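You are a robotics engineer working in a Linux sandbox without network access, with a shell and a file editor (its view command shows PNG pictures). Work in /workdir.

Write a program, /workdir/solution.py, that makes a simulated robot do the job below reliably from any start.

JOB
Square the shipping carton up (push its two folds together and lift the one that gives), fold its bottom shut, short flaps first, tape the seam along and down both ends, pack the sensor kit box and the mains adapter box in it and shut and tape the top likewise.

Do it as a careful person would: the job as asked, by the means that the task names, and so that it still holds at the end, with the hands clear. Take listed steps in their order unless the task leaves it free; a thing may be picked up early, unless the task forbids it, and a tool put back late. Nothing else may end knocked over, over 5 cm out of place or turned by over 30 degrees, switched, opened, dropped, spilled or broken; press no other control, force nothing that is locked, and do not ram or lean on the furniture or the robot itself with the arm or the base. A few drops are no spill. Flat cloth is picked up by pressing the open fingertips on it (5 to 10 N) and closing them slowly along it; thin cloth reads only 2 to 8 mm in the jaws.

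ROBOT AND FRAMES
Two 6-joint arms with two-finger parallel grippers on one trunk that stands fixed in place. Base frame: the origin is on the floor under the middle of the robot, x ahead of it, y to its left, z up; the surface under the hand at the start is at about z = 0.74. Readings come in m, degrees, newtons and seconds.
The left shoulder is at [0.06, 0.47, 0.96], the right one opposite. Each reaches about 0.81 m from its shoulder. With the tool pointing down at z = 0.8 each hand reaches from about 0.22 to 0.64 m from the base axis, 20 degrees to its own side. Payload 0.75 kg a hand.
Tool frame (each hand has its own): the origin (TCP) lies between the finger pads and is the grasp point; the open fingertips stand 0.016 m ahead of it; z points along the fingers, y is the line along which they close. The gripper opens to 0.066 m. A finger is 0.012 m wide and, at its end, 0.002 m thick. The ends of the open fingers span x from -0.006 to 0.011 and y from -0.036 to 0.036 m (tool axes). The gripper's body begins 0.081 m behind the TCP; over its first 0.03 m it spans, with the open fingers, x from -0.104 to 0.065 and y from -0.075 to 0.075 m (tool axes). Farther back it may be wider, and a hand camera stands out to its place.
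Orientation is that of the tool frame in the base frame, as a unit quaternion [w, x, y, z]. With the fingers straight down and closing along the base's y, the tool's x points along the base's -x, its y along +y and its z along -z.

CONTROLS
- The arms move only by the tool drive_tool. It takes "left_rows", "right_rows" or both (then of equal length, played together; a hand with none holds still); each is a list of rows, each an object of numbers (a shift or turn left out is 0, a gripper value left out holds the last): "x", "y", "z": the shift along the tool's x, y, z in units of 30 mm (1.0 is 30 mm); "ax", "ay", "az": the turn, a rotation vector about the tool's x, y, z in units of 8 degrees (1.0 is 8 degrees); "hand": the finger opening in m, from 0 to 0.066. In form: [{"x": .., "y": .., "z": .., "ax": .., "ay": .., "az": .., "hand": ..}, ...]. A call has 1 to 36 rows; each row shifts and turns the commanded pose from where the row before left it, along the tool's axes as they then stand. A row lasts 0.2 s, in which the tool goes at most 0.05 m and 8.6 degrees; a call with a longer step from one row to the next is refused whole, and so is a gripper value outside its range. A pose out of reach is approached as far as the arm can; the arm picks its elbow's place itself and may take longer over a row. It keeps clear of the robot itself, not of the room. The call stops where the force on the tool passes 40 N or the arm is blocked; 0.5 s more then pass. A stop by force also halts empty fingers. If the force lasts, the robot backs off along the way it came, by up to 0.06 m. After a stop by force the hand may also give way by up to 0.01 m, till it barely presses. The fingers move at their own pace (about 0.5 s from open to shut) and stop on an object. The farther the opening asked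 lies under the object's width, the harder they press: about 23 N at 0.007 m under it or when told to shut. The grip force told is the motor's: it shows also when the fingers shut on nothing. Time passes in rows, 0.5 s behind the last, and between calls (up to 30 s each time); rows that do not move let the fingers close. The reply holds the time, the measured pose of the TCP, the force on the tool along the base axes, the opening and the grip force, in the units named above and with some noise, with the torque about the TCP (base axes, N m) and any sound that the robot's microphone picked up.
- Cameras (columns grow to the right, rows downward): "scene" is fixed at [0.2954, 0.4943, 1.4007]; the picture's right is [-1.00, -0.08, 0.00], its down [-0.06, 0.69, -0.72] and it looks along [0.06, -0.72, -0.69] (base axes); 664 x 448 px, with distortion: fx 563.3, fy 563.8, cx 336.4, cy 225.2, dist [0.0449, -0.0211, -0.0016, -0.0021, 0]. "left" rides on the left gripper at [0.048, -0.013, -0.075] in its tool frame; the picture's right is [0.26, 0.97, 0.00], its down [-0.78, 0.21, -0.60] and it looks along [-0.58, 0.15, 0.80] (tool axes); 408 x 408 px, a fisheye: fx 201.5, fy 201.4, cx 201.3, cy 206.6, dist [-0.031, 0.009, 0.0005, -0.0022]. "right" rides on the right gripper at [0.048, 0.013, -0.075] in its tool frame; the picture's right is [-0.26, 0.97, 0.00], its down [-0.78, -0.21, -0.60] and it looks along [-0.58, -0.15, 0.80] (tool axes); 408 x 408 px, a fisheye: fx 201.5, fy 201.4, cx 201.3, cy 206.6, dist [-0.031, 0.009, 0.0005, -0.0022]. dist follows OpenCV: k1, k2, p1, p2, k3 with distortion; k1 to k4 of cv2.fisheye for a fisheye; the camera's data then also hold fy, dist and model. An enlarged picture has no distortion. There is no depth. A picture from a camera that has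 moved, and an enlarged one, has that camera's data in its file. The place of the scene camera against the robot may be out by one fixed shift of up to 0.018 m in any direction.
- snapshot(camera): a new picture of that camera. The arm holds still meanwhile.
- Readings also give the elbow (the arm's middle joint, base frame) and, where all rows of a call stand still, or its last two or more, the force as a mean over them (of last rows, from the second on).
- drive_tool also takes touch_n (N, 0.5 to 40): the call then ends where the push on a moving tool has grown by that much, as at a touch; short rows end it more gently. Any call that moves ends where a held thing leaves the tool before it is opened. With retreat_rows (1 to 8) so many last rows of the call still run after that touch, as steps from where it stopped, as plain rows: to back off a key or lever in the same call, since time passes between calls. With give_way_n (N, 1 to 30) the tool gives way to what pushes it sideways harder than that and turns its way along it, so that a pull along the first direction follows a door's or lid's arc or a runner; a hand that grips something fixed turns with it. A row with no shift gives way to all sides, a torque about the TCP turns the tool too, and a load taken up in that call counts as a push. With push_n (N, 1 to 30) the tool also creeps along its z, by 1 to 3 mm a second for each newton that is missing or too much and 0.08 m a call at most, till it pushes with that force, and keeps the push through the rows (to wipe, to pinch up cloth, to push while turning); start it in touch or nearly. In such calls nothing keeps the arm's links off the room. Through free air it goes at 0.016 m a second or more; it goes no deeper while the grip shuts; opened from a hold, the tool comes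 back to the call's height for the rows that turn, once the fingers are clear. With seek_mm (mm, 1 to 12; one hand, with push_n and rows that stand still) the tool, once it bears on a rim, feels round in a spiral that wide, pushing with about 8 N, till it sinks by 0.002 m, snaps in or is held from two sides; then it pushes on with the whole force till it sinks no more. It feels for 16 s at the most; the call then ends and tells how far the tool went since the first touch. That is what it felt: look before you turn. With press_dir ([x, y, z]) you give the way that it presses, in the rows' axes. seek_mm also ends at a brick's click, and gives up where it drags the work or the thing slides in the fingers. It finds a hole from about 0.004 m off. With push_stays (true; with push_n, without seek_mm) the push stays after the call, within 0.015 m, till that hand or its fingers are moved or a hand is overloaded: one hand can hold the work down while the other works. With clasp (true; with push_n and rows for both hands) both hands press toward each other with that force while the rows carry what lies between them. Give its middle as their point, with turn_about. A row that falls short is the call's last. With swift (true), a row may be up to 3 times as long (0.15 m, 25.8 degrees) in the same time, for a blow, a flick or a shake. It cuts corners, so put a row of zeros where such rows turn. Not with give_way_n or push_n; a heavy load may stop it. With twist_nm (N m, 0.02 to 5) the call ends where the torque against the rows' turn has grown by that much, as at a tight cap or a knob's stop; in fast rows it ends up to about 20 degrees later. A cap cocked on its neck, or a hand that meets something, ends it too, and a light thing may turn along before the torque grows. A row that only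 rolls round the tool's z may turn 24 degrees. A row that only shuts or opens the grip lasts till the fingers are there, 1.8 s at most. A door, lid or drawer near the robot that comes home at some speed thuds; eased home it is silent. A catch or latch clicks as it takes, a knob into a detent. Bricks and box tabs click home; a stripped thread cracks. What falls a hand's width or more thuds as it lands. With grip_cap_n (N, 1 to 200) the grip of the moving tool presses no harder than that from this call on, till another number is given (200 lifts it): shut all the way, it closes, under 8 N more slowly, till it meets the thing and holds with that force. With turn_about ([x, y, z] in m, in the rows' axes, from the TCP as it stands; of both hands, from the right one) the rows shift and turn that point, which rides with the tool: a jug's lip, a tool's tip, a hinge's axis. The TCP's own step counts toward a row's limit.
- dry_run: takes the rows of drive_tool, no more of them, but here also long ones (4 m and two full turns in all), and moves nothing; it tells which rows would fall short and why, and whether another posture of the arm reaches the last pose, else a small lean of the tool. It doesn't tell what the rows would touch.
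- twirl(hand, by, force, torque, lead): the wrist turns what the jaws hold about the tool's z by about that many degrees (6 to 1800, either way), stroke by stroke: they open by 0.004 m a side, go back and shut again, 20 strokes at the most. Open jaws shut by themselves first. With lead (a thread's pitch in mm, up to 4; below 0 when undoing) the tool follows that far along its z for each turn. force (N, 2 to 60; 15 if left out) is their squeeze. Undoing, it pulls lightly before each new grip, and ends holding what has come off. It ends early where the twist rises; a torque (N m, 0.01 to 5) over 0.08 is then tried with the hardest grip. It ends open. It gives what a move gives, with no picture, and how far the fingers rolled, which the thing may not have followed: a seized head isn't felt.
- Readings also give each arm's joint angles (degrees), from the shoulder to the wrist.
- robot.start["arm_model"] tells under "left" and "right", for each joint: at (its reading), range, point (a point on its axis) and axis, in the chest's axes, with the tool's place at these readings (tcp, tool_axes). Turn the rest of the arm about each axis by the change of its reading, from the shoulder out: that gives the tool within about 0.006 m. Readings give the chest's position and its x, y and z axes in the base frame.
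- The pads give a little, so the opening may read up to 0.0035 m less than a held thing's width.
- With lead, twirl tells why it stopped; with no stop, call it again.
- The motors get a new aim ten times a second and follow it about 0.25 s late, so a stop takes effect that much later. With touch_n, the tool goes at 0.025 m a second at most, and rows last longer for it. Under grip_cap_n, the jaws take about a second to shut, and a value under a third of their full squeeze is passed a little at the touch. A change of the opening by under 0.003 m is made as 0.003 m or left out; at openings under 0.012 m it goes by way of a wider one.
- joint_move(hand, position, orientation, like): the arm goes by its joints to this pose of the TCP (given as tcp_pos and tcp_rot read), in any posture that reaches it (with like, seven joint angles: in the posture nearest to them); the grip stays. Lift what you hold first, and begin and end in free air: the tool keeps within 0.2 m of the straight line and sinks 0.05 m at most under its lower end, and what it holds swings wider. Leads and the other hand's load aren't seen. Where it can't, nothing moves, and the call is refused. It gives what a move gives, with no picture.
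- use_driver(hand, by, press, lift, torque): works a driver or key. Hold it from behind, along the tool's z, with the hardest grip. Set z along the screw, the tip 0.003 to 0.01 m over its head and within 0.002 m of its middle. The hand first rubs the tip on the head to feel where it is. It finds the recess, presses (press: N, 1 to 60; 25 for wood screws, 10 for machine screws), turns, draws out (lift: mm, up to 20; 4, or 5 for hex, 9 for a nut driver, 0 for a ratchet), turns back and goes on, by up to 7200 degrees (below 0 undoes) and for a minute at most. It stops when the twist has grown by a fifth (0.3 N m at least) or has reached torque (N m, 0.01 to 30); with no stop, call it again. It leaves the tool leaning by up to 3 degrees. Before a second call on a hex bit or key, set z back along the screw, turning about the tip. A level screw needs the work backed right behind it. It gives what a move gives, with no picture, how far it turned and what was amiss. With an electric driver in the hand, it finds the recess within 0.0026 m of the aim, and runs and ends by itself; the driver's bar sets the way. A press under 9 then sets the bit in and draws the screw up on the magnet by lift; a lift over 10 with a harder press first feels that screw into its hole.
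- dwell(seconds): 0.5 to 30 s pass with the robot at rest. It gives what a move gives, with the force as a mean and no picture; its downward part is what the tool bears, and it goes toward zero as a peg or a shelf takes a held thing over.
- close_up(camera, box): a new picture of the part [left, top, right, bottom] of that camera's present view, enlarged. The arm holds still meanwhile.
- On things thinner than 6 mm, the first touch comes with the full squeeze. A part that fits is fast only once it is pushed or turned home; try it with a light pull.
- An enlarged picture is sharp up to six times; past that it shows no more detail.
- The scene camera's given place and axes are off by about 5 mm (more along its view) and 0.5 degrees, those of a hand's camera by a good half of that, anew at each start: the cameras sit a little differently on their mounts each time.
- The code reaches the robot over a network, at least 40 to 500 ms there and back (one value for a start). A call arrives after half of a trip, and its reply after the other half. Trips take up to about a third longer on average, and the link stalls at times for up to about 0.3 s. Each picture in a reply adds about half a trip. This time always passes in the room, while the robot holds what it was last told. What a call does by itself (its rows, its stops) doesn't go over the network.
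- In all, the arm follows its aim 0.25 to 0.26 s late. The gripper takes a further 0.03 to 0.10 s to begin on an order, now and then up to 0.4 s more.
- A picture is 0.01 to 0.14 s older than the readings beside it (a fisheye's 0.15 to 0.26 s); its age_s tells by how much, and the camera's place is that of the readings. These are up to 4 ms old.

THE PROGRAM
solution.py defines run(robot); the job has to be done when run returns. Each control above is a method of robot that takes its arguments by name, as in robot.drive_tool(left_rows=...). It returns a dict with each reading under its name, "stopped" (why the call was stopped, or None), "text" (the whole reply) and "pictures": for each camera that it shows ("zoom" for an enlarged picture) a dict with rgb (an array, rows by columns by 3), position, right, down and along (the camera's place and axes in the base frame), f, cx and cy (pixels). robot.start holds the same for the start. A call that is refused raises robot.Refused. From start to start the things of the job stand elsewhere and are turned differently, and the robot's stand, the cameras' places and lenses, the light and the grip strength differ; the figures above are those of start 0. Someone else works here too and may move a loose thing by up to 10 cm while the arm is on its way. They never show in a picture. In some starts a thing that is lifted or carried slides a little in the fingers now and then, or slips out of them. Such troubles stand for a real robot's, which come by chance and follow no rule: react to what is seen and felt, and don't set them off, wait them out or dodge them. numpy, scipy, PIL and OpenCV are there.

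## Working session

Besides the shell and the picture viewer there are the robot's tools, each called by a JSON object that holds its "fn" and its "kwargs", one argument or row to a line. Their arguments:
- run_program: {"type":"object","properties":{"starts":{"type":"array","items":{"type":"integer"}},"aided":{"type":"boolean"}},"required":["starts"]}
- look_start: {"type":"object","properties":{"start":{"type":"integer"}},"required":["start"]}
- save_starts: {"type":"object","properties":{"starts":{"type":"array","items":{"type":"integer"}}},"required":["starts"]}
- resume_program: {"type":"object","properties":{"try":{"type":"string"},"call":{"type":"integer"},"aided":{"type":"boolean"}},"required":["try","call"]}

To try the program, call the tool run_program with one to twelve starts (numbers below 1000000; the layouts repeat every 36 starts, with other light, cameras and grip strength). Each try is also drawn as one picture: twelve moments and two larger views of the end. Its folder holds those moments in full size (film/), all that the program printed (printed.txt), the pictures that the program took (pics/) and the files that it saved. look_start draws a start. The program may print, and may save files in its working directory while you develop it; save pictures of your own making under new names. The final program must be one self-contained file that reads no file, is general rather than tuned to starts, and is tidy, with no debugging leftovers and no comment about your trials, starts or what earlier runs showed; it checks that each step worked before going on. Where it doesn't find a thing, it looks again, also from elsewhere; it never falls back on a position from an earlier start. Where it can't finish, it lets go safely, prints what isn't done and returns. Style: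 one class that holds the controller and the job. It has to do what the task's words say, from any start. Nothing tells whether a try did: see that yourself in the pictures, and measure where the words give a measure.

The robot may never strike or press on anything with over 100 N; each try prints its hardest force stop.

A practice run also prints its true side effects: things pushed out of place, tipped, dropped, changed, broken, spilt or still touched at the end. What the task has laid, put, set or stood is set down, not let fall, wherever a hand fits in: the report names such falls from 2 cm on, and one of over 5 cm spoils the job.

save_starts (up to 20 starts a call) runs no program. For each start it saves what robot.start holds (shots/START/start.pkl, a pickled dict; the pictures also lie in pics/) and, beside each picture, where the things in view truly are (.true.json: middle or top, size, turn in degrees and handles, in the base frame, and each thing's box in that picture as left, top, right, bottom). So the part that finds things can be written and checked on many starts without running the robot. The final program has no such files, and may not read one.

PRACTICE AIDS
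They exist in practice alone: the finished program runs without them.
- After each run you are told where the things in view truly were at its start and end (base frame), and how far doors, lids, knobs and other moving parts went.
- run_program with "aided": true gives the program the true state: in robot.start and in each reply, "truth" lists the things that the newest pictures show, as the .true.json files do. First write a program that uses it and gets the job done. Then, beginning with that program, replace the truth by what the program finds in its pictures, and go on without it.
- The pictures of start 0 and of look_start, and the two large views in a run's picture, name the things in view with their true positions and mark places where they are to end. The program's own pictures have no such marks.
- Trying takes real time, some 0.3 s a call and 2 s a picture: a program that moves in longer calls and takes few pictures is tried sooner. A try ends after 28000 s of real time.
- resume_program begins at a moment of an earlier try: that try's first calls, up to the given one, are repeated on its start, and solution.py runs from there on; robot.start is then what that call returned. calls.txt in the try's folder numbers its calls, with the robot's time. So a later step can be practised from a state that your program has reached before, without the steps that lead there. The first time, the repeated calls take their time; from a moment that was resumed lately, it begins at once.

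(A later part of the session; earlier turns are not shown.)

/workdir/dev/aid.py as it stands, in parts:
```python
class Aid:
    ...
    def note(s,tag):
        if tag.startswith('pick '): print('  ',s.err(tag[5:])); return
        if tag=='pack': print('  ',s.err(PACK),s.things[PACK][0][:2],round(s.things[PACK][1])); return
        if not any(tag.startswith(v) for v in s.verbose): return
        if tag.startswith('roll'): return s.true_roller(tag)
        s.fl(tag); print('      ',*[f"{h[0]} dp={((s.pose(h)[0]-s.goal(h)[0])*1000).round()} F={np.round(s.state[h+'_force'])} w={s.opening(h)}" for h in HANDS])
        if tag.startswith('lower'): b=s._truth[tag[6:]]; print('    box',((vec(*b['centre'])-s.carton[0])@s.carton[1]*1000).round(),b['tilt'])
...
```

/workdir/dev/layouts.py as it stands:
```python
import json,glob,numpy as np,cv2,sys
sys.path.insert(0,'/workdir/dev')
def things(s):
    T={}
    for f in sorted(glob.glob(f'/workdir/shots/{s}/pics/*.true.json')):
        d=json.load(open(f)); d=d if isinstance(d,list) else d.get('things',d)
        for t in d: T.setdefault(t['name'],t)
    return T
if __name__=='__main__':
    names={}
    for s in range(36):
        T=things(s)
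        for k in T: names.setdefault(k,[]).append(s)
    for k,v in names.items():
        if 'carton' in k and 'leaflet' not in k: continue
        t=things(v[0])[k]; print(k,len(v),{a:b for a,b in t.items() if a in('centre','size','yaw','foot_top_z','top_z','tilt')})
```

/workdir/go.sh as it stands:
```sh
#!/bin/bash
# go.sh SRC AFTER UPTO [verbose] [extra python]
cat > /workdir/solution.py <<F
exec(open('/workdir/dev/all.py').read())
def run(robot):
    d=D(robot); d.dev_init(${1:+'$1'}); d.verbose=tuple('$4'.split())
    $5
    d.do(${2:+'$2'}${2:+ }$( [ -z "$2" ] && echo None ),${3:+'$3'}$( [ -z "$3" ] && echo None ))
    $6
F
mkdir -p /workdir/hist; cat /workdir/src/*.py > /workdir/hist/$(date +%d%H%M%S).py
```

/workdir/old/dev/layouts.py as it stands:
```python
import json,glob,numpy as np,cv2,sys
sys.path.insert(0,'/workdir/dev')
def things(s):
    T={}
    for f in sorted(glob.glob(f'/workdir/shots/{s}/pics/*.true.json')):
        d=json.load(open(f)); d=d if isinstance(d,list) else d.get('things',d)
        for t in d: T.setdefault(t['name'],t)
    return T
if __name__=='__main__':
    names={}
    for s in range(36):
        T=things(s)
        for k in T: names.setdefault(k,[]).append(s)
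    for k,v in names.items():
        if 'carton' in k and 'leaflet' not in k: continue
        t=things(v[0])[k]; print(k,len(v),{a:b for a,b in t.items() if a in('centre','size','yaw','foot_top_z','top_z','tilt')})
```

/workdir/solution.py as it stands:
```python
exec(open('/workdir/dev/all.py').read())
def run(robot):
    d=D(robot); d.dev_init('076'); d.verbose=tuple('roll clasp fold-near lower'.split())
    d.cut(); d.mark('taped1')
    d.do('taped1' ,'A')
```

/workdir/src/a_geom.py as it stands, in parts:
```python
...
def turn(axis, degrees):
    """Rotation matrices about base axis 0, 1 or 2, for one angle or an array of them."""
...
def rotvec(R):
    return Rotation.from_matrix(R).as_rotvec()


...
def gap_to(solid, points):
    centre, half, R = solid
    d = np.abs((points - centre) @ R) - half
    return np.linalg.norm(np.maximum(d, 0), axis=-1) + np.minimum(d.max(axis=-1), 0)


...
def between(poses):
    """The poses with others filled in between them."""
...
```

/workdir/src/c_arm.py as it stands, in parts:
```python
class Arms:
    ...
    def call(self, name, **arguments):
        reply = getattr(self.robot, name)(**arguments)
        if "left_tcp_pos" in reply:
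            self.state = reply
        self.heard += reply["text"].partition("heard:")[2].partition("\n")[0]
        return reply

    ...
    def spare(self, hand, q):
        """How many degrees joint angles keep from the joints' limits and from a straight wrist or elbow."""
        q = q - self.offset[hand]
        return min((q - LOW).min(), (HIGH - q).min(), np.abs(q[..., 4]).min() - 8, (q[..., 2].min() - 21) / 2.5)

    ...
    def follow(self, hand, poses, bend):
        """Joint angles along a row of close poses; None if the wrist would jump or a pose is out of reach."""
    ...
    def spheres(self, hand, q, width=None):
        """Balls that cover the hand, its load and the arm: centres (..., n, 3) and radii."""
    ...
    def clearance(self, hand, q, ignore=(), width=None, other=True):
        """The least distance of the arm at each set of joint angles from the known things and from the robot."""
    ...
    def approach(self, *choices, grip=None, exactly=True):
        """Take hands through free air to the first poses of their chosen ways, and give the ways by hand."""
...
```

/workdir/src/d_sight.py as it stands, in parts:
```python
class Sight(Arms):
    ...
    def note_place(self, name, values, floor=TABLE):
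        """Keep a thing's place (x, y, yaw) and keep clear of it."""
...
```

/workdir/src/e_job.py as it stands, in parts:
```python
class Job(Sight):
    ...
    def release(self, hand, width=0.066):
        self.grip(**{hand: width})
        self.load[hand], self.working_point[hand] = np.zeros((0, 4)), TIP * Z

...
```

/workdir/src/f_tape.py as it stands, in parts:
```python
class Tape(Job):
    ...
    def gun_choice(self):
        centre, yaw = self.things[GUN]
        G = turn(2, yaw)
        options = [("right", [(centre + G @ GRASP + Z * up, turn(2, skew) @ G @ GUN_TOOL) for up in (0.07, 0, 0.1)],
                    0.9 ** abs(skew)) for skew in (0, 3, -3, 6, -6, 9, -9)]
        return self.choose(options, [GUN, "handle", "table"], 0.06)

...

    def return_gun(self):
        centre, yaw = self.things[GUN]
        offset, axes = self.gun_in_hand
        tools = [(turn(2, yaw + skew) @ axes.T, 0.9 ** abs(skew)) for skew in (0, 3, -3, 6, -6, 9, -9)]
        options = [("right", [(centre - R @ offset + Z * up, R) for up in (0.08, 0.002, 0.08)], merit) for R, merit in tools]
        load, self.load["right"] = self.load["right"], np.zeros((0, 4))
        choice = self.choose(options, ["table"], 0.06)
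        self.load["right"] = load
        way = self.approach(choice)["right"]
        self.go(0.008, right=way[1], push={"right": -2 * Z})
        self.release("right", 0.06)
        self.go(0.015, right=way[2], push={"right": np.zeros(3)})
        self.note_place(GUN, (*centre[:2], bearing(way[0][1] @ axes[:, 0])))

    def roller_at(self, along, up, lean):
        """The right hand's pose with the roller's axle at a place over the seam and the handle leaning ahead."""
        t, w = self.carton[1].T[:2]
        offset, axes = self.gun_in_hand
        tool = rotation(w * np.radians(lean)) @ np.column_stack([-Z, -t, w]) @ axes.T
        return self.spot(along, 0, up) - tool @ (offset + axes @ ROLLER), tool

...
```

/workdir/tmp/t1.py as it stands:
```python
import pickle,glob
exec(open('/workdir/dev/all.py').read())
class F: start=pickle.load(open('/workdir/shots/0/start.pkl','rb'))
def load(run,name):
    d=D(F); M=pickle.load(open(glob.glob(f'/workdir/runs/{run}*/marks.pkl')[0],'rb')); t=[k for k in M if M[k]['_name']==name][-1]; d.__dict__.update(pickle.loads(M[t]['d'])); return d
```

```bash
cd /workdir && cat src/d_sight.py && cat src/b_see.py
```

```text
class Sight(Arms):
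    def __init__(self, robot):
        super().__init__(robot)
        self.mount = {h: np.zeros(3) for h in HANDS}
        one_arm = np.diag([0.6, 0.5, 0.6, 2.7, 1.2, 2.8]) ** 2
        self.doubt = block_diag(one_arm, one_arm)
        self.things = {}
        self.solids["unknown"] = block((0.55, 0, TABLE), (0.7, 1.6, 0.26))

    # ---- looking

    def look(self, hand):
        picture = self.call("snapshot", camera=hand)["pictures"][hand]
        q, (p, R) = self.reading(hand)
        y = self.opening(hand) / 2
        mate = HANDS[hand == "left"]
        fingers = [(0.002, s * (y + out), z, r) for s in (-1, 1)
                   for out, z, r in ((0.001, 0.011, 0.008), (0.004, 0, 0.011), (0.008, -0.013, 0.015),
                                     (0.013, -0.028, 0.02), (0.022, -0.04, 0.026), (0.02, -0.06, 0.026))]
        view = {key: picture[key] for key in ("f", "fy", "cx", "cy", "dist")}
        view.update(hand=hand, reading=(q, (p, R)), colour=cv2.GaussianBlur(picture["rgb"].astype("f4"), (0, 0), 0.7) + 12,
                    camera=((picture["position"] - p) @ R, np.array([picture[k] for k in ("right", "down", "along")]) @ R),
                    fingers=np.array(fingers), mate=self.spheres(mate, self.joints(mate)))
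        return self.placed(view)

    def placed(self, view):
        """A view with its camera and the robot's outline where the calibration now puts them."""
        hand, (q, pose) = view["hand"], view["reading"]
        p, R = self.corrected(hand, q, pose)
        axes, shifts = self.levers(hand, q + self.offset[hand], TIP * Z)
        slopes = np.zeros((6, 2, 6))
        slopes[:, HANDS.index(hand)] = np.hstack([axes, np.radians(shifts)]).T
        centres, radii = view["mate"]
        return dict(view, position=p + R @ (view["camera"][0] + self.mount[hand]), axes=view["camera"][1] @ R.T,
                    tips=p + TIP * R[:, 2], slopes=slopes.reshape(6, 12),
                    robot=(np.vstack([p + view["fingers"][:, :3] @ R.T, centres]), np.r_[view["fingers"][:, 3], radii + 0.008]))

    def watch(self, hand, point, attitudes, distance):
        """Look at a point from the first of the (yaw, pitch, roll) attitudes that can be had."""
        tools = [aim(*attitude) for attitude in attitudes]
        options = [(hand, [tips_at(point - R[:, 2] * distance, R)], 0.9 ** k) for k, R in enumerate(tools)]
        self.approach(self.choose(options, width=0.066), grip=0.066, exactly=False)
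        return self.look(hand)

    def overview(self, hand, pitches=(92, 66)):
        """Look over a hand's half of the table."""
        y = 0.14 if hand == "left" else -0.3
        spots = [(vec(0.34 + (92 - pitch) * 0.0015, y, 1.05), pitch) for pitch in pitches]
        return [self.watch(hand, spot, [(0, pitch), (0, pitch - 8), (0, pitch + 8)], 0) for spot, pitch in spots]

    def fit(self, views, shape, guess, scatter, reaches=(20, 8, 4)):
        """Fit a shape's values and corrections of the joint offsets, whose common covariance is `scatter`."""
        n = len(guess)
        slopes = block_diag(np.eye(n), np.vstack([view["slopes"] for view in views]))
        noise = np.r_[np.zeros(n), np.tile([0.25] * 3 + [0.001] * 3, len(views))]
        prior, spread = np.r_[guess, np.zeros(6 * len(views))], slopes @ scatter @ slopes.T + np.diag(noise ** 2)
        values, left, quality = align(views, shape, prior, spread, reaches)
        gain = np.linalg.solve(spread, slopes @ scatter).T
        return np.r_[guess, np.zeros(12)] + gain @ (values - prior), scatter - gain @ (spread - left) @ gain.T, quality

    def locate(self, views, shape, guess, spread):
        """A shape's values near a guess, and the share of its outline that shows there."""
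        values, _, quality = self.fit(views, shape, guess, block_diag(np.diag(spread) ** 2, self.doubt))
        return values[:-12], quality

    def shape_of(self, name, floor=TABLE):
        if name == GUN:
            return lambda v: gun_shape(vec(v[0], v[1], GUN_HEIGHT), turn(2, v[2]))
        return pack_shape if name == PACK else box_shape(name, floor)

    def search(self, name, views):
        """Where on the table a thing shows in some views; None if it doesn't."""
        best, merit = None, 0
        for guess, score in candidates(views, name, TABLE + {PACK: 0.01, GUN: 0.05}.get(name, 0.035)):
            for end in (0, 180) if name == PACK else (0,):
                values, quality = self.locate(views, self.shape_of(name), guess + (0, 0, end), (0.012, 0.012, 5))
                if 'LOUD' in globals(): print('   search', name, values, round(score, 2), round(quality, 2))
                if score > 0.12 and quality > 0.3 and score * quality ** 2 > merit:
                    best, merit = values, score * quality ** 2
        return best

    def note_place(self, name, values, floor=TABLE):
        """Keep a thing's place (x, y, yaw) and keep clear of it."""
        x, y, yaw = values
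        height = {GUN: GUN_HEIGHT - TABLE, PACK: 0.007}.get(name, 0.02)
        centre, R = vec(x, y, floor + height), turn(2, yaw)
        self.things[name] = centre, wrap(yaw)
        if name == GUN:
            self.solids[GUN] = block(centre + R @ (0.157, 0.018, 0), (0.172, 0.127, 0.058), R)
            self.solids["handle"] = block(centre, (0.14, 0.03, 0.04), R)
        else:
            self.solids[name] = block(centre, (0.36, 0.25, 0.014) if name == PACK else BOXES[name], R)

    def find(self, name, views=()):
        """Find a thing on the table, in the views at hand or else in new ones from elsewhere."""
        for pitches in (None, (92, 66), (80, 55)):
            if pitches:
                views = self.overview("left", pitches) + self.overview("right", pitches)
            values = self.search(name, views) if views else None
            if values is not None:
                return self.note_place(name, values)
        raise Trouble(f"can't find the {name}")

    def recheck(self, name, views):
        """Look for a thing where it was, or else all over the table; tell by how much its place has changed."""
        before, yaw = self.things[name]
        floor = DECK if before[2] > DECK else TABLE
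        values, quality = self.locate(views, self.shape_of(name, floor), (*before[:2], yaw), (0.008, 0.008, 4))
        if 'DRAW' in globals(): print('   recheck', name, values, round(quality, 2))
        if quality > (0.38 if name == PACK else 0.55):
            self.note_place(name, values, floor)
        else:
            self.find(name, views)
        centre, now = self.things[name]
        return np.linalg.norm(centre - before) + 0.001 * abs(wrap(now - yaw))

    # ---- getting ready

    def calibrate(self, views):
        """Find the joints' offsets from how the flat carton shows in one view after another."""
        scatter = None
        for view in views:
            view, quality = self.placed(view), 0
            if scatter is not None:
                values, narrowed, quality = self.fit([view], pack_shape, place, scatter, (30, 14, 7, 4))
            if quality < 0.38 and (guess := self.search(PACK, [view])) is not None:
                fresh = block_diag(np.diag([0.04, 0.04, 8]) ** 2, self.doubt)
                values, narrowed, quality = self.fit([view], pack_shape, guess, fresh)
            if 'LOUD' in globals(): print('   calib', view['hand'], round(quality, 2), values if quality else '')
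            if quality >= 0.38:
                place, scatter, self.doubt = values[:3], narrowed, narrowed[3:, 3:]
                self.note_place(PACK, place)
                for hand, change in zip(HANDS, values[3:].reshape(2, 6)):
                    self.offset[hand] = self.offset[hand] + change
                    self.target[hand] = self.target[hand] + change

    def map_table(self, views):
        """Find the table's near edge and what else stands on the table."""
        match, seen = np.max([chart(view, "table", TABLE) for view in views], 0)
        free, seen = match > 0.15, seen > 0
        share = free.sum(1) / np.maximum(seen.sum(1), 20)
        self.edge = GRID[np.argmax(share > 0.5), 0, 0]
        other = seen & ~free & (GRID[..., 0] > self.edge + 0.02)
        for name in (KIT, ADAPTER, GUN, "handle"):
            other &= gap_to(self.solids[name], GRID + Z * (TABLE + 0.02)) > (0.012 if name in BOXES else 0.03)
        tall = cv2.morphologyEx(other.astype(np.uint8), cv2.MORPH_OPEN, np.ones((9, 9), np.uint8)) > 0
        fronts = np.where(tall, GRID[..., 0], 1.0).min(0)
        first = 0
        for j in range(1, len(fronts) + 1):
            if j == len(fronts) or np.ptp(fronts[first:j + 1]) > 0.02:
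                x, (y0, y1) = fronts[first:j].min(), GRID[0, [first, j - 1], 1]
                if x < self.edge + 0.5:
                    self.solids[f"clutter {j}"] = block((x + 0.2, (y0 + y1) / 2, TABLE), (0.4, y1 - y0 + CELL, 0.26))
                first = j
        self.solids["back"] = block((self.edge + 0.65, 0, TABLE), (0.3, 1.6, 0.62))
        del self.solids["unknown"]

    def survey(self):
        views = {}
        for hand in HANDS if self.tips("right")[1] < -0.15 else HANDS[::-1]:
            views[hand] = self.overview(hand)
            view = dict(views[hand][-1], robot=(np.zeros((0, 3)), np.zeros(0)))
            p, R = self.pose(hand)
            error = align([view], finger_shape(p, R), np.zeros(6), np.diag([0.25] * 3 + [0.003] * 3) ** 2, (14, 6, 3))[0]
            self.mount[hand] = error[3:] @ R - 0.002 * Z
        views = [self.placed(view) for view in views["right"] + views["left"]]
        self.find(PACK, views)
        for hand, attitudes in (("right", [(80, 70, 0), (60, 52, 90)]), ("left", [(-45, 68, 0), (-90, 55, 0), (-90, 52, 90)])):
            for yaw, pitch, roll in attitudes:
                others = [(yaw * share, pitch - lower, roll) for lower in (0, 10) for share in (1, 0.7)]
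                views.append(self.watch(hand, self.things[PACK][0], others, 0.24))
            self.stand_by(hand)
        self.calibrate(views)
        views = [self.placed(view) for view in views]
        for name in (GUN, KIT, ADAPTER):
            self.find(name, views[:4])
        self.map_table(views)

    def stand_by(self, *hands):
        for hand in hands:
            self.approach(self.choose([(hand, [tips_at(vec(0.3, 0.36 * SIDE[hand], 1.06), aim(0, 80))], 1)]), exactly=False)
# ---- seeing: a view is a hand camera's picture; a shape is a thing's faces and the dark lines on it

def pixels(view, points):
    """Where points show in a fisheye view."""
    c = (points - view["position"]) @ view["axes"].T
    r = np.hypot(c[..., 0], c[..., 1]) + 1e-9
    a = np.arctan2(r, c[..., 2])
    scale = a * np.polyval([*view["dist"][::-1], 1], a * a) / r
    return np.stack([view["cx"] + view["f"] * c[..., 0] * scale, view["cy"] + view["fy"] * c[..., 1] * scale], -1)


def sample(view, uv):
    """The colours at an array of picture places."""
    flat = uv.reshape(-1, uv.shape[-2], 2).astype(np.float32)
    colours = cv2.remap(view["colour"], flat, None, cv2.INTER_LINEAR, borderMode=cv2.BORDER_REPLICATE)
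    return colours.reshape(*uv.shape[:-1], 3)


def in_sight(view, points):
    """Which points lie within the view and behind no part of the robot."""
    ray = points - view["position"]
    far = np.linalg.norm(ray, axis=-1, keepdims=True)
    ray = ray / far
    seen = ray @ view["axes"][2] > np.cos(np.radians(55))
    centres, radii = view["robot"]
    offsets = centres - view["position"]
    along = ray @ offsets.T
    hidden = (np.sum(offsets ** 2, 1) - along ** 2 < radii ** 2) & (along > 0) & (along < far)
    return seen & ~hidden.any(-1)


def behind(faces, eye, points):
    """Which points a face hides; a face is a parallelogram, given by its corners."""
    corner, a, b = faces[:, 0], faces[:, 1] - faces[:, 0], faces[:, 3] - faces[:, 0]
    ray = points - eye
    matrix = np.stack(np.broadcast_arrays(a, b, -ray[:, None]), -1) + 1e-9 * np.eye(3)
    u, v, t = np.moveaxis(np.linalg.solve(matrix, np.broadcast_to(eye - corner, matrix.shape[:-1])[..., None])[..., 0], -1, 0)
    ahead = (1 - t) * np.linalg.norm(ray, axis=1)[:, None]
    return ((abs(u - 0.5) < 0.51) & (abs(v - 0.5) < 0.51) & (t > 0) & (ahead > 0.004)).any(1)


def plate(corner, a, b):
    return [corner, corner + a, corner + a + b, corner + b]


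def sides(outline):
    return [(outline[i - 1], outline[i]) for i in range(len(outline))]


def cuboid(centre, size, R):
    """A cuboid's top and side faces, and its edges."""
    low = plate(centre - R @ size / 2, R[:, 0] * size[0], R[:, 1] * size[1])
    up = R[:, 2] * size[2]
    top = [p + up for p in low]
    return [top] + [plate(p, q - p, up) for p, q in sides(low)], sides(top) + sides(low) + list(zip(low, top))


def edge_marks(view, ends, dark, reach):
    """For short stretches of outline: their normals, and the offsets and strengths of the best edges beside them."""
    tangent = ends[:, 1] - ends[:, 0]
    normal = tangent[:, ::-1] * (-1, 1) / np.linalg.norm(tangent, axis=1)[:, None]
    line = ends[:, None, 0] + tangent[:, None] * np.linspace(0.05, 0.95, 9)[:, None]
    offsets = np.arange(-reach - 3, reach + 3.1, 0.5)
    profile = sample(view, line[:, :, None] + normal[:, None, None] * offsets[:, None]).mean(1)
    profile /= profile.mean(1, keepdims=True)
    step = profile[:, 8:-4] - profile[:, 4:-8]
    light = profile.mean(-1)
    ridge = np.maximum(np.minimum(light[:, 12:], light[:, :-12]) - light[:, 6:-6], 0)
    strength = np.where(dark[:, None], ridge, np.sqrt(step.mean(-1) ** 2 + 4 * step.var(-1)))
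    before, middle, after = strength[:, :-2], strength[:, 1:-1], strength[:, 2:]
    peaks = np.where((middle > before) & (middle >= after), middle, 0)
    place = offsets[7:-7] + 0.25 * np.clip((after - before) / (2 * middle - before - after + 1e-9), -1, 1)
    best = np.argsort(-peaks, axis=1)[:, :6]
    height = np.take_along_axis(peaks, best, 1) ** 2
    return normal, np.take_along_axis(place, best, 1), height / (height + 0.04 ** 2)


def outline(views, shape, values):
    """A shape's faces, edges and which of those are dark lines, for each view.

    The last values are six for each view: by how much its hand is turned about the tips (degrees) and shifted."""
    faces, edges, lines = shape(values[:-6 * len(views)])
    dark = np.arange(len(edges) + len(lines)) >= len(edges)
    return [[view["tips"] + (np.array(part) - view["tips"] - error[3:]) @ rotation(np.radians(error[:3]))
             for part in (faces, edges + lines)] + [dark]
            for view, error in zip(views, values[-6 * len(views):].reshape(-1, 6))]


def edge_terms(view, faces, edges, dark, nudged, reach):
    """The edges found beside the visible outline, and how far each of the nudged outlines moves towards them."""
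    parts = np.clip(np.linalg.norm(np.diff(pixels(view, edges), axis=1), axis=-1)[:, 0] / 12, 1, 25).astype(int)
    which = np.repeat(np.arange(len(edges)), parts)
    shares = np.concatenate([(np.arange(n)[:, None] + (0, 1, 0.5)) / n for n in parts])[..., None]
    spots = edges[which, :1] * (1 - shares) + edges[which, 1:] * shares
    uv = pixels(view, spots)
    keep = in_sight(view, spots).all(1) & ~behind(faces, view["position"], spots[:, 2])
    keep &= np.linalg.norm(uv[:, 1] - uv[:, 0], axis=1) > 3
    if not keep.any():
        return np.zeros((0, len(nudged))), np.zeros((0, 6)), np.zeros((0, 6))
    which, shares, uv = which[keep], shares[keep, 2], uv[keep]
    normal, place, weight = edge_marks(view, uv, dark[which], reach)
    moved = pixels(view, nudged[:, which, 0] * (1 - shares) + nudged[:, which, 1] * shares) - uv[:, 2]
    if 'DRAW' in globals(): view['drawn'] = uv, normal
    return np.sum(moved * normal, -1).T, place, weight


def align(views, shape, prior, scatter, reaches=(20, 8, 4)):
    """Fit a shape to the edges in some views, from prior values and their covariance.

    Gives the fitted values, their covariance and the share of the outline that was found."""
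    count = len(prior)
    root = np.linalg.cholesky(scatter + 1e-14 * np.eye(count))
    x, random = np.zeros(count), np.random.default_rng(0)
    for reach in reaches:
        nudged = [outline(views, shape, prior + root @ (x + nudge)) for nudge in 0.01 * np.eye(count)]
        terms = [edge_terms(view, *lines, np.array([other[i][1] for other in nudged]), reach)
                 for i, (view, lines) in enumerate(zip(views, outline(views, shape, prior + root @ x)))]
        J, place, weight = map(np.concatenate, zip(*terms))
        if len(J) < 8:
            return prior, scatter, 0.0
        J = J / 0.01
        tries = random.normal(size=(60, count))
        tries *= (np.linspace(0, 1, 60) * np.minimum(1.5, reach / np.abs(tries @ J.T).max(1)))[:, None]
        for blur in np.geomspace(reach / 5, 0.9, 10):
            match = weight * np.exp(-0.5 * ((place - (tries @ J.T)[..., None]) / blur) ** 2)
            trust = match / (match.sum(-1, keepdims=True) + 0.15) / (3 * blur ** 2)
            firmness = (J.T * trust.sum(-1)[:, None]) @ J + np.eye(count)
            tries = np.linalg.solve(firmness, ((trust * place).sum(-1) @ J - x)[..., None])[..., 0]
        found = match.max(-1)
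        best = np.argmax(np.log(found + 0.15).sum(1) / 3 - 0.5 * np.sum((x + tries) ** 2, 1))
        x = x + tries[best]
    if 'DRAW' in globals(): DRAW(views, [len(t[0]) for t in terms], J @ tries[best], found[best])
    return prior + root @ x, root @ np.linalg.inv(firmness[best]) @ root.T, found[best].mean()


def finger_shape(p, R):
    corners = np.array([(0.0137, 0.0443, -0.008), (0.0091, 0.0331, 0.016), (-0.0002, 0.0323, 0.016),
                        (-0.0129, 0.0357, -0.02)])
    edges = [edge for s in (-1, 1) for edge in sides(p + (corners * (1, s, 1)) @ R.T)[1:]]
    return lambda v: ([plate(p + R[:, 2], X, Y)], edges, [])


def box_shape(name, floor):
    return lambda v: (*cuboid(vec(v[0], v[1], floor + BOXES[name][2] / 2), BOXES[name], turn(2, v[2])), [])


def gun_shape(p, G):
    def ring(centre, radius, count):
        return sides(p + (centre + radius * turn(2, np.linspace(0, 360, count, endpoint=False))[:, :, 0]) @ G.T)
    faces, edges = cuboid(p, vec(0.129, 0.0212, 0.028), G)
    edges += ring(ROLL + 0.026 * Z, 0.054, 30) + ring(ROLLER + 0.027 * Z, 0.0125, 8)
    return faces, edges, ring(ROLL + 0.026 * Z, 0.0368, 24)


def pack_shape(v):
    """The flat carton: its outline, the slots between the upper layer's flaps, and their creases."""
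    def at(along, across):
        height = TABLE + np.interp(along, (-0.18, -0.03), (0.007, 0.0135))
        return vec(v[0], v[1], height) + turn(2, v[2]) @ vec(along, across, 0)
    edges = [(at(-0.1808, -0.1237), at(-0.1808, 0.1237)), (at(0.1804, -0.127), at(0.1804, 0.127))]
    lines = []
    for s in (-1, 1):
        edges += [(at(-0.1808, s * 0.1237), at(-0.0295, s * 0.1237)), (at(-0.0295, s * 0.127), at(0.1804, s * 0.127))]
        lines += [(at(-0.0295, s * 0.053), at(-0.0295, s * 0.12)), (at(-0.0295, s * 0.0513), at(0.1804, s * 0.0513)),
                  (at(-0.0295, s * 0.047), at(-0.1808, s * 0.047))]
    return [plate(vec(0, 0, TABLE), X, Y)], edges, lines


def carton_frame(stance, x, y, yaw, shear=0.0):
    """The carton's middle and its axes, which are skew by `shear` degrees while it is not square."""
    skew = np.column_stack([X, heading(90 - shear), Z])
    if stance == "lying":
        return vec(x, y, TABLE + SKIN + WIDE * skew[1, 1]), turn(2, yaw) @ turn(0, -90) @ skew
    return vec(x, y, MIDDLE_HEIGHT[stance]), turn(2, yaw) @ skew


def carton_shape(stance):
    """The opened carton, from its x, y, yaw and shear and the angles of its upper flaps."""
    def shape(v):
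        centre, C = carton_frame(stance, *v[:4])
        faces, edges = [], []
        for (name, out), angle in zip(FLAPS.items(), v[4:]):
            hinge, (along, away, off) = flap_frame(name, angle)[0], flap_frame(name, angle)[1].T
            half = abs(along @ (LONG, WIDE, 0))
            depth = 2 * hinge[2] + (SKIN if stance == "upright" else FLAP)
            wall = plate(hinge + out * SKIN - along * (half + SKIN), 2 * along * (half + SKIN), -Z * depth)
            flap = plate(hinge + off * SKIN / 2 - along * (half - 0.003), 2 * along * (half - 0.003), away * FLAP)
            faces += [wall, flap]
            edges += sides(wall)[2:] + sides(flap)
        return centre + np.array(faces) @ C.T, list(centre + np.array(edges) @ C.T), []
    return shape


# Colours as log brightness, log red/green and log green/blue against the table's wood: their middle and their spread.
COLOURS = {PACK: ((-0.05, 0.06, 0.08), (0.25, 0.05, 0.06)), KIT: ((0.22, -0.11, -0.23), (0.2, 0.08, 0.08)),
           ADAPTER: ((-0.13, -0.65, -0.26), (0.3, 0.25, 0.12)), GUN: ((-0.45, 0.82, -0.14), (0.35, 0.25, 0.15)),
           "table": ((-0.2, 0.02, 0.03), (0.5, 0.09, 0.11))}
CELL = 0.005
GRID = np.stack(np.meshgrid(np.arange(0.05, 0.9, CELL), np.arange(-0.8, 0.65, CELL), [0.0], indexing="ij"), -1)[:, :, 0]


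def tints(view, points):
    return np.log(sample(view, pixels(view, points))) @ np.array([[1 / 3, 1, 0], [1 / 3, -1, 1], [1 / 3, 0, -1]])


def chart(view, name, height):
    """A view laid onto a level plane: how much each cell has a thing's colour, and which cells show."""
    points = GRID + Z * height
    tint, seen = tints(view, points), in_sight(view, points)
    wood = tint[seen & (abs(tint[..., 1] - 0.15) < 0.15) & (abs(tint[..., 2] - 0.28) < 0.2)]
    if len(wood) < 200:
        return np.zeros(seen.shape), np.zeros_like(seen)
    wood = wood[wood[:, 0] > np.percentile(wood[:, 0], 40)]
    middle, spread = COLOURS[name]
    return np.exp(-0.5 * np.sum(((tint - np.median(wood, 0) - middle) / spread) ** 2, -1)) * seen, seen


def footprint(name, points, margin=0.0):
    """Which points, in a thing's own frame, lie on its coloured top or within a margin of it."""
    def within(half):
        return np.all(abs(points[..., :2]) < np.add(half, margin), -1)
    if name == GUN:
        return within((0.065, 0.011)) | (np.linalg.norm(points - ROLL, axis=-1) < 0.036 + margin)
    return within((0.18, 0.125) if name == PACK else BOXES[name][:2] / 2)


def candidates(views, name, height, count=3):
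    """The places (x, y, yaw) where a thing's colour and outline stand out most, and by how much."""
    match, seen = np.sum([chart(view, name, height) for view in views], 0)
    layers = np.dstack([match / np.maximum(seen, 1), seen > 0]).astype(np.float32)
    span = np.arange(-50, 51) * CELL
    patch = np.stack(np.meshgrid(span, span, [0.0], indexing="ij"), -1)[:, :, 0]
    yaws, scores = np.arange(0, 360 if name == GUN else 180, 6), []
    for yaw in yaws:
        core, inside, around = (footprint(name, patch @ turn(2, yaw), margin) for margin in (-0.03, 0, 0.025))
        means = []
        for mask in (inside & ~core, around & ~inside):
            sums = cv2.filter2D(layers, -1, (mask / mask.sum()).astype(np.float32), borderType=cv2.BORDER_CONSTANT)
            means.append((sums[..., 0] / np.maximum(sums[..., 1], 0.05), sums[..., 1]))
        scores.append((means[0][0] - means[1][0]) * np.sqrt(np.clip(np.minimum(means[0][1], means[1][1]), 0, 1)))
    scores, found = np.array(scores), []
    for _ in range(count):
        k, i, j = np.unravel_index(scores.argmax(), scores.shape)
        found.append((vec(*GRID[i, j, :2], yaws[k]), scores[k, i, j]))
        scores[:, np.linalg.norm(GRID - GRID[i, j], axis=-1) < 0.04] = -1
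    return found
```

```bash
cd /workdir && cat > tmp/t2.py <<'E'
exec(open('tmp/t1.py').read())
d=load('077','taped1')
centre,yaw=d.things[GUN]; print(centre,yaw,d.edge)
offset,axes=d.gun_in_hand; print(offset, np.degrees(rotvec(axes@GUN_TOOL)))
d.load['right']=np.zeros((0,4))
for skew in (0,6,-6,12,-12):
    R=turn(2,yaw+skew)@axes.T
    way=[(centre-R@offset+Z*up,R) for up in (0.08,0.002,0.08)]
    for bend in (1,-1):
        p=d.follow('right',between(way),bend)
        if p is None: print(skew,bend,None); continue
        print(skew,bend,d.spare('right',p).round(1),p[2].round(),d.clearance('right',p,['table'],0.06,other=False).round(3))
        pts,r=d.spheres('right',p[2],0.06)
        for n,s in d.solids.items():
            g=gap_to(s,pts)-r
            if g.min()<0.012: print('    ',n,g.min().round(3),g.argmin())
        print('   table',(pts[:,2]-r-TABLE).round(3)[8:])
E
python3 tmp/t2.py; python3 dev/layouts.py 2>/dev/null | head -50
```

```text
[ 0.4331 -0.4099  0.769 ] -12.404996973336495 0.2499999999999999
[-0.0187 -0.0004 -0.0332] [ -0.5353 -11.5098   0.0834]
0 1 20.4 [  18.   32.  136. -144.   40.   -9.] [ 0.05   0.037 -0.002  0.037  0.05 ]
   table [ 0.062  0.062  0.053  0.096 -0.002  0.037  0.085  0.113  0.172  0.231  0.289  0.348  0.406  0.338  0.282  0.226  0.17 ]
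0 -1 0.4 [ 18.  32. 136.  36. -40. 171.] [ 0.05   0.037 -0.002  0.037  0.05 ]
   table [ 0.062  0.062  0.053  0.096 -0.002  0.037  0.085  0.113  0.172  0.231  0.289  0.348  0.406  0.338  0.282  0.226  0.17 ]
6 1 18.0 [  15.   31.  137. -154.   40.   -6.] [ 0.052  0.037 -0.002  0.037  0.052]
   table [ 0.062  0.062  0.053  0.096 -0.002  0.037  0.085  0.113  0.172  0.231  0.29   0.349  0.407  0.339  0.283  0.226  0.17 ]
6 -1 None
-6 1 23.2 [  20.   32.  135. -133.   41.  -12.] [ 0.05   0.037 -0.002  0.037  0.05 ]
   table [ 0.062  0.062  0.053  0.096 -0.002  0.037  0.085  0.113  0.172  0.23   0.288  0.347  0.405  0.337  0.282  0.226  0.17 ]
-6 -1 3.6 [ 20.  32. 135.  47. -41. 168.] [ 0.05   0.037 -0.002  0.037  0.05 ]
   table [ 0.062  0.062  0.053  0.096 -0.002  0.037  0.085  0.113  0.172  0.23   0.288  0.347  0.405  0.337  0.282  0.226  0.17 ]
12 1 7.9 [  13.   31.  138. -165.   40.   -3.] [ 0.054  0.037 -0.002  0.037  0.054]
   table [ 0.062  0.062  0.053  0.096 -0.002  0.037  0.085  0.113  0.172  0.231  0.29   0.349  0.408  0.339  0.283  0.226  0.17 ]
12 -1 None
-12 1 26.4 [  22.   32.  133. -123.   41.  -15.] [ 0.051  0.037 -0.002  0.037  0.051]
   table [ 0.062  0.062  0.053  0.096 -0.002  0.037  0.085  0.113  0.171  0.229  0.288  0.346  0.404  0.336  0.281  0.225  0.17 ]
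-12 -1 6.9 [ 22.  32. 133.  57. -41. 165.] [ 0.051  0.037 -0.002  0.037  0.051]
   table [ 0.062  0.062  0.053  0.096 -0.002  0.037  0.085  0.113  0.171  0.229  0.288  0.346  0.404  0.336  0.281  0.225  0.17 ]
sensor kit box 36 {'centre': [0.477, 0.026, 0.76], 'size': [0.11, 0.054, 0.04], 'yaw': 50.0, 'tilt': 0, 'foot_top_z': [0.74, 0.78]}
mains adapter box 36 {'centre': [0.329, 0.071, 0.76], 'size': [0.082, 0.05, 0.04], 'yaw': -134.0, 'tilt': 0, 'foot_top_z': [0.74, 0.78]}
red tape gun 8 {'centre': [0.502, -0.491, 0.769], 'size': [0.307, 0.125, 0.058], 'yaw': 17.0, 'tilt': 0, 'foot_top_z': [0.74, 0.798]}
blue patch lead 30 {'centre': [0.313, 0.172, 0.743], 'top_z': 0.746}
blue patch plug 30 {'centre': [0.422, 0.148, 0.746], 'size': [0.012, 0.012, 0.046], 'yaw': -90.0, 'tilt': 90, 'foot_top_z': [0.74, 0.752]}
burnt power module 5 {'centre': [0.34, 0.84, 0.749], 'size': [0.058, 0.037, 0.019], 'yaw': -84.0, 'tilt': 0, 'foot_top_z': [0.74, 0.759]}
long thumb nut 5 {'centre': [0.34, 0.956, 0.797], 'size': [0.025, 0.025, 0.034], 'yaw': -90.0, 'tilt': 0, 'foot_top_z': [0.78, 0.814]}
green patch plug 5 {'centre': [0.422, 0.454, 0.746], 'size': [0.012, 0.012, 0.046], 'yaw': -90.0, 'tilt': 90, 'foot_top_z': [0.74, 0.752]}
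green patch lead 3 {'centre': [0.313, 0.43, 0.743], 'top_z': 0.746}
black patch plug 17 {'centre': [0.422, 0.352, 0.746], 'size': [0.012, 0.012, 0.046], 'yaw': -90.0, 'tilt': 90, 'foot_top_z': [0.74, 0.752]}
black patch lead 11 {'centre': [0.313, 0.376, 0.743], 'top_z': 0.746}
module cooler 1 {'centre': [0.341, 0.95, 0.788], 'size': [0.112, 0.044, 0.028], 'yaw': -90.0, 'tilt': 0, 'foot_top_z': [0.774, 0.802]}
```

```bash
cd /workdir && python3 - <<'E'
import re
s=open('src/f_tape.py').read()
a=s.index("    def return_gun(self):"); b=s.index("    def roller_at(")
s=s[:a]+'''    def return_gun(self):
        """Lay the gun back. Its head droops in the fingers, and is turned level again as it meets the table."""
        centre, yaw = self.things[GUN]
        load, self.load["right"] = self.load["right"], np.zeros((0, 4))
        hand, way, bend, score = self.gun_choice()
        self.load["right"] = load
        self.approach((hand, way and way[::-1], bend, score))
        self.note("gun over")
        self.go(0.008, right=way[1], push={"right": -2 * Z})
        self.note("gun down")
        self.release("right", 0.06)
        self.go(0.015, right=way[0], push={"right": np.zeros(3)})
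        self.note_place(GUN, (*centre[:2], yaw))

'''+s[b:]
open('src/f_tape.py','w').write(s)
s=open('dev/aid.py').read()
s=s.replace("        if tag.startswith('roll')","        if tag.startswith('gun'): s.call('snapshot',camera='scene'); g=s.T('red tape gun'); print(tag,g['centre'],g['handles'],g['yaw'],g['tilt'],s.state['right_force']); return\n        if tag.startswith('roll')")
open('dev/aid.py','w').write(s)
E
./go.sh 077 taped1 flipped "gun clasp"; cat solution.py
```

```text
exec(open('/workdir/dev/all.py').read())
def run(robot):
    d=D(robot); d.dev_init('077'); d.verbose=tuple('gun clasp'.split())
    
    d.do('taped1' ,'flipped')
    
```

{"fn": "resume_program", "kwargs": {
  "try": "077_start9",
  "call": 315,
  "aided": true
}}

```text
start 9: the program ran to its end; ended at 744 s after 60 calls; force stops 0; side effects: pk node is still touched; pk adapter is still touched; picture: runs/078_start9/film.png
truly, at the start (base frame, m): sensor kit box middle [0.631, 0.087, 0.76], turned 86.0 degrees; shipping carton inside top [0.406, -0.058, 0.818], turned -90.0 degrees; mains adapter box middle [0.5, 0.184, 0.76], turned 149.0 degrees; shipping carton back bottom flap middle [0.36, -0.208, 0.751], turned to 0.0 degrees (shut 90.0, open 0.0); shipping carton left bottom flap middle [0.366, -0.028, 0.748], turned to 0.0 degrees (shut 90.0, open 0.0); shipping carton front bottom flap middle [0.361, -0.058, 0.742], turned to 0.0 degrees (shut 90.0, open 0.0); blue patch lead middle [0.363, 0.322, 0.743]; shipping carton right bottom flap middle [0.364, -0.238, 0.744], turned to -0.0 degrees (shut 90.0, open 0.0); shipping carton back wall middle [0.449, -0.209, 0.751], turned to 178.0 degrees (shut 90.0, open 0.0); shipping carton left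 wall middle [0.45, -0.029, 0.748], turned to 2.0 degrees (shut 90.0, open 0.0); blue patch plug middle [0.472, 0.298, 0.746], turned -90.0 degrees; shipping carton right wall middle [0.449, -0.239, 0.744], turned to 2.0 degrees (shut 90.0, open 0.0); blue patch plug middle [0.472, 0.346, 0.746], turned -90.0 degrees; shipping carton left top flap middle [0.535, -0.029, 0.748], turned to 0.0 degrees (shut 90.0, open 0.0); shipping carton back top flap middle [0.538, -0.209, 0.751], turned to 0.0 degrees (shut 90.0, open 0.0); shipping carton front top flap middle [0.539, -0.059, 0.742], turned to 0.0 degrees (shut 90.0, open 0.0)
truly, at the end (base frame, m): shipping carton middle [0.458, 0.0, 0.792], turned -92.0 degrees; sensor kit box middle [0.093, -0.02, 0.853], turned -1.0 degrees; shipping carton inside top [0.382, 0.002, 0.748], turned -92.0 degrees; mains adapter box middle [0.102, 0.08, 0.853], turned -1.0 degrees; shipping carton left top flap middle [0.385, 0.106, 0.877], turned to 0.0 degrees (shut 90.0, open 0.0); shipping carton right top flap middle [0.379, -0.108, 0.877], turned to 0.1 degrees (shut 90.0, open 0.0); shipping carton back top flap middle [0.305, -0.002, 0.881], turned to 1.1 degrees (shut 90.0, open 0.0); shipping carton left wall middle [0.385, 0.106, 0.792], turned to 87.5 degrees (shut 90.0, open 0.0); shipping carton right wall middle [0.378, -0.108, 0.792], turned to 87.5 degrees (shut 90.0, open 0.0); shipping carton front top flap middle [0.459, 0.0, 0.881], turned to -0.9 degrees (shut 90.0, open 0.0); shipping carton back wall middle [0.305, -0.002, 0.792], turned to 92.5 degrees (shut 90.0, open 0.0); shipping carton left bottom flap middle [0.385, 0.068, 0.746], turned to 91.1 degrees (shut 90.0, open 0.0); shipping carton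 right bottom flap middle [0.378, -0.07, 0.746], turned to 90.9 degrees (shut 90.0, open 0.0); shipping carton back bottom flap middle [0.343, -0.003, 0.742], turned to 90.2 degrees (shut 90.0, open 0.0); blue patch lead middle [0.363, 0.322, 0.743]; shipping carton front bottom flap middle [0.42, 0.001, 0.742], turned to 90.3 degrees (shut 90.0, open 0.0)
truly, parts that move: shipping carton back bottom flap turns from 90 (shut) to 0 (open) degrees: 0 at the start, 0 to 90.4 on the way, 90.2 at the end; shipping carton left bottom flap turns from 90 (shut) to 0 (open) degrees: 0 at the start, 0 to 94.4 on the way, 91.1 at the end; shipping carton front bottom flap turns from 90 (shut) to 0 (open) degrees: 0 at the start, 0 to 90.4 on the way, 90.3 at the end; shipping carton right bottom flap turns from 90 (shut) to 0 (open) degrees: -0 at the start, -0 to 95.3 on the way, 90.9 at the end; shipping carton back wall turns from 90 (shut) to 0 (open) degrees: 178 at the start, 92.5 to 178 on the way, 92.5 at the end; shipping carton left wall turns from 90 (shut) to 0 (open) degrees: 2 at the start, 2 to 87.5 on the way, 87.5 at the end; shipping carton right wall turns from 90 (shut) to 0 (open) degrees: 2 at the start, 2 to 87.5 on the way, 87.5 at the end; shipping carton left top flap turns from 90 (shut) to 0 (open) degrees: 0 at the start, 0 to 0 on the way, 0 at the end
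restored taped1 603.0 603.0
gun over [0.527, -0.413, 0.854] [[0.435, -0.41, 0.877]] -13.0 14 [2.4, 0.9, -6.7]
gun down [0.528, -0.41, 0.769] [[0.433, -0.406, 0.769]] -13.0 0 [-6.4, -0.8, 11.7]
[328] carton inverted true [ 0.397 -0.148] [127.   3.  94.  95.  90.  90.] guess- [-2.  2. -1. -3. 20. 15. -0. -0.] fit- [ 0. -4.  0. -1. 19. 15. 11. 15.] 0.65
== MARK back1 call 328 t=640.1 real=61
[335] clasp 2 wall 87 l94 r95 f90 b90 c=[ 0.4   -0.154  0.866] yaw=127 tilt=90       l dp=[2. 1. 3.] F=[-9. 15.  6.] w=0.0 r dp=[-0. -1. -5.] F=[14. -7. -5.] w=0.0
[337] clasp 3 wall 87 l94 r95 f90 b90 c=[ 0.4   -0.154  0.877] yaw=127 tilt=90       l dp=[ 2.  2. -6.] F=[-4.  3. -4.] w=0.0 r dp=[-0. -1. -5.] F=[14. -7. -3.] w=0.0
[341] clasp 6 wall 87 l94 r95 f90 b90 c=[ 0.395 -0.004  0.881] yaw=91 tilt=90       l dp=[ 0. -0. -2.] F=[-4.  9.  1.] w=0.0 r dp=[ 3. -2. -2.] F=[ 4. -6. -4.] w=0.0
[343] clasp 7 wall 87 l94 r95 f90 b90 c=[ 0.394 -0.004  0.869] yaw=90 tilt=90       l dp=[ 1. -1.  2.] F=[-5. 10.  4.] w=0.0 r dp=[ 2. -2.  1.] F=[ -2. -12.   2.] w=0.0
[349] carton inverted true [ 0.39  -0.003] [90.  2. 94. 95. 90. 90.] guess- [-1.  3.  0. -2. 19. 15. 11. 15.] fit- [-3. -0. -0.  1. 18. 10. 17. 10.] 0.6
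== MARK carried2 call 349 t=681.9 real=124
[356] clasp 2 wall 87 l94 r95 f90 b90 c=[ 0.4   -0.006  0.866] yaw=91 tilt=90       l dp=[-1.  1.  1.] F=[-5. 17.  6.] w=0.0496 r dp=[ 4. -2.  3.] F=[ -4. -15.   4.] w=0.0502
[358] clasp 3 wall 87 l94 r95 f90 b90 c=[ 0.398 -0.006  0.903] yaw=91 tilt=91       l dp=[-2.  1. -3.] F=[ 3. 10. -5.] w=0.0496 r dp=[ 3. -2. -1.] F=[  5. -10.  -5.] w=0.0502
[367] clasp 11 wall 88 l91 r91 f90 b90 c=[ 0.385 -0.001  0.821] yaw=88 tilt=90       l dp=[ 3.  2. -0.] F=[-2. 12.  3.] w=0.0498 r dp=[-3.  1. -1.] F=[ -5. -12.   3.] w=0.0503
[369] clasp 12 wall 88 l91 r91 f90 b90 c=[ 0.387 -0.001  0.792] yaw=88 tilt=90       l dp=[4. 2. 1.] F=[-3. 12.  3.] w=0.0498 r dp=[-2.  1.  0.] F=[ -5. -13.   5.] w=0.0503
[375] carton upright true [ 0.382 -0.001] [88. -3.  0.  0.  1. -1.] guess- [ 9.  1.  2.  3.  0. -0. -1.  1.] fit- [-1.  1.  0.  0. -0. -1.  1. -1.] 0.68
== MARK flipped call 375 t=743.1 real=214
```

View /workdir/runs/078_start9/film.png

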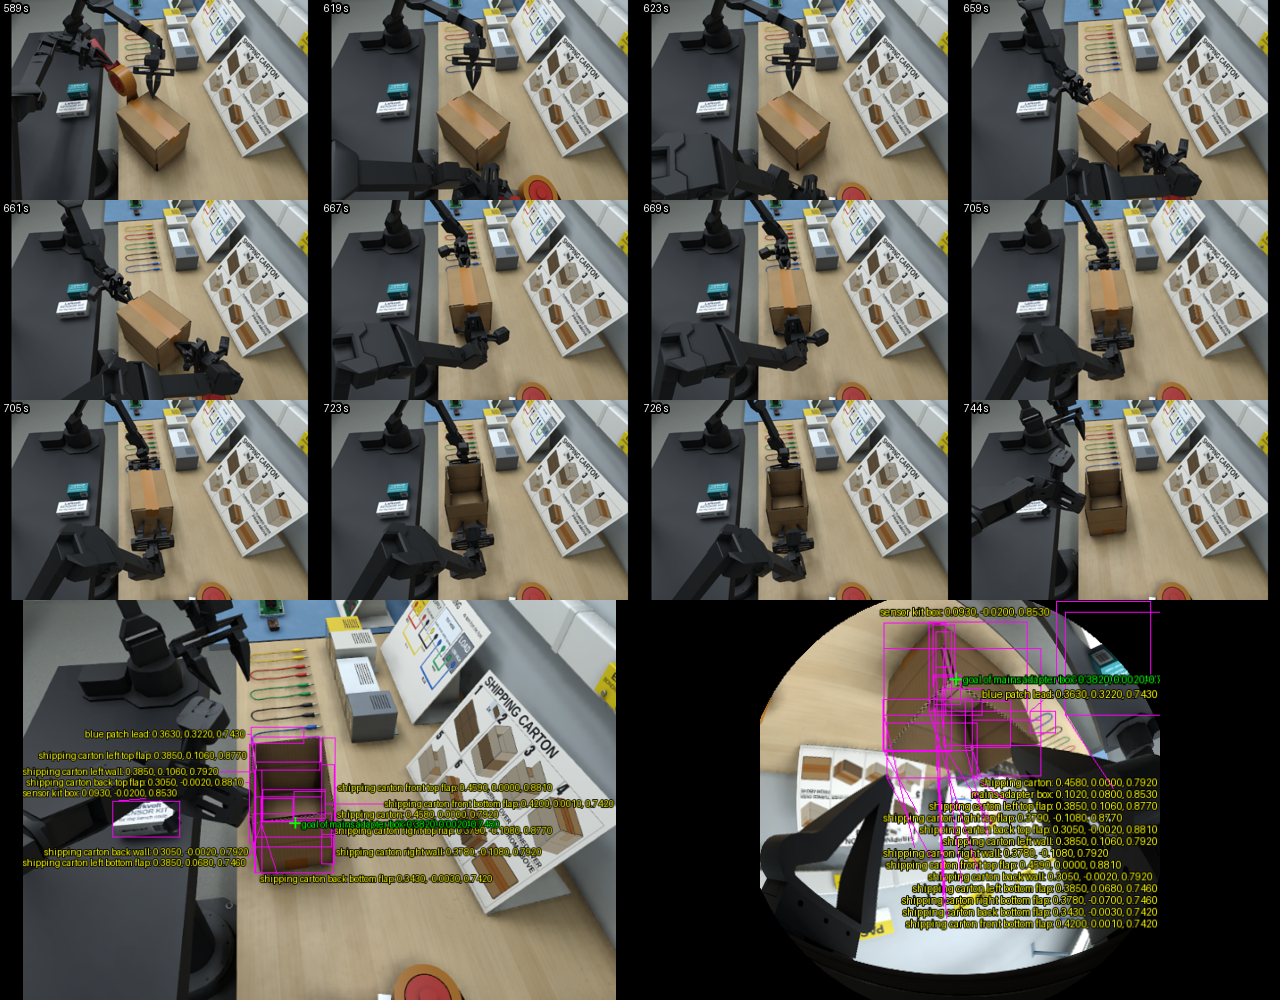

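```bash
cd /workdir && ./go.sh 078 flipped K "lower fold"
```

```text
(no output)
```

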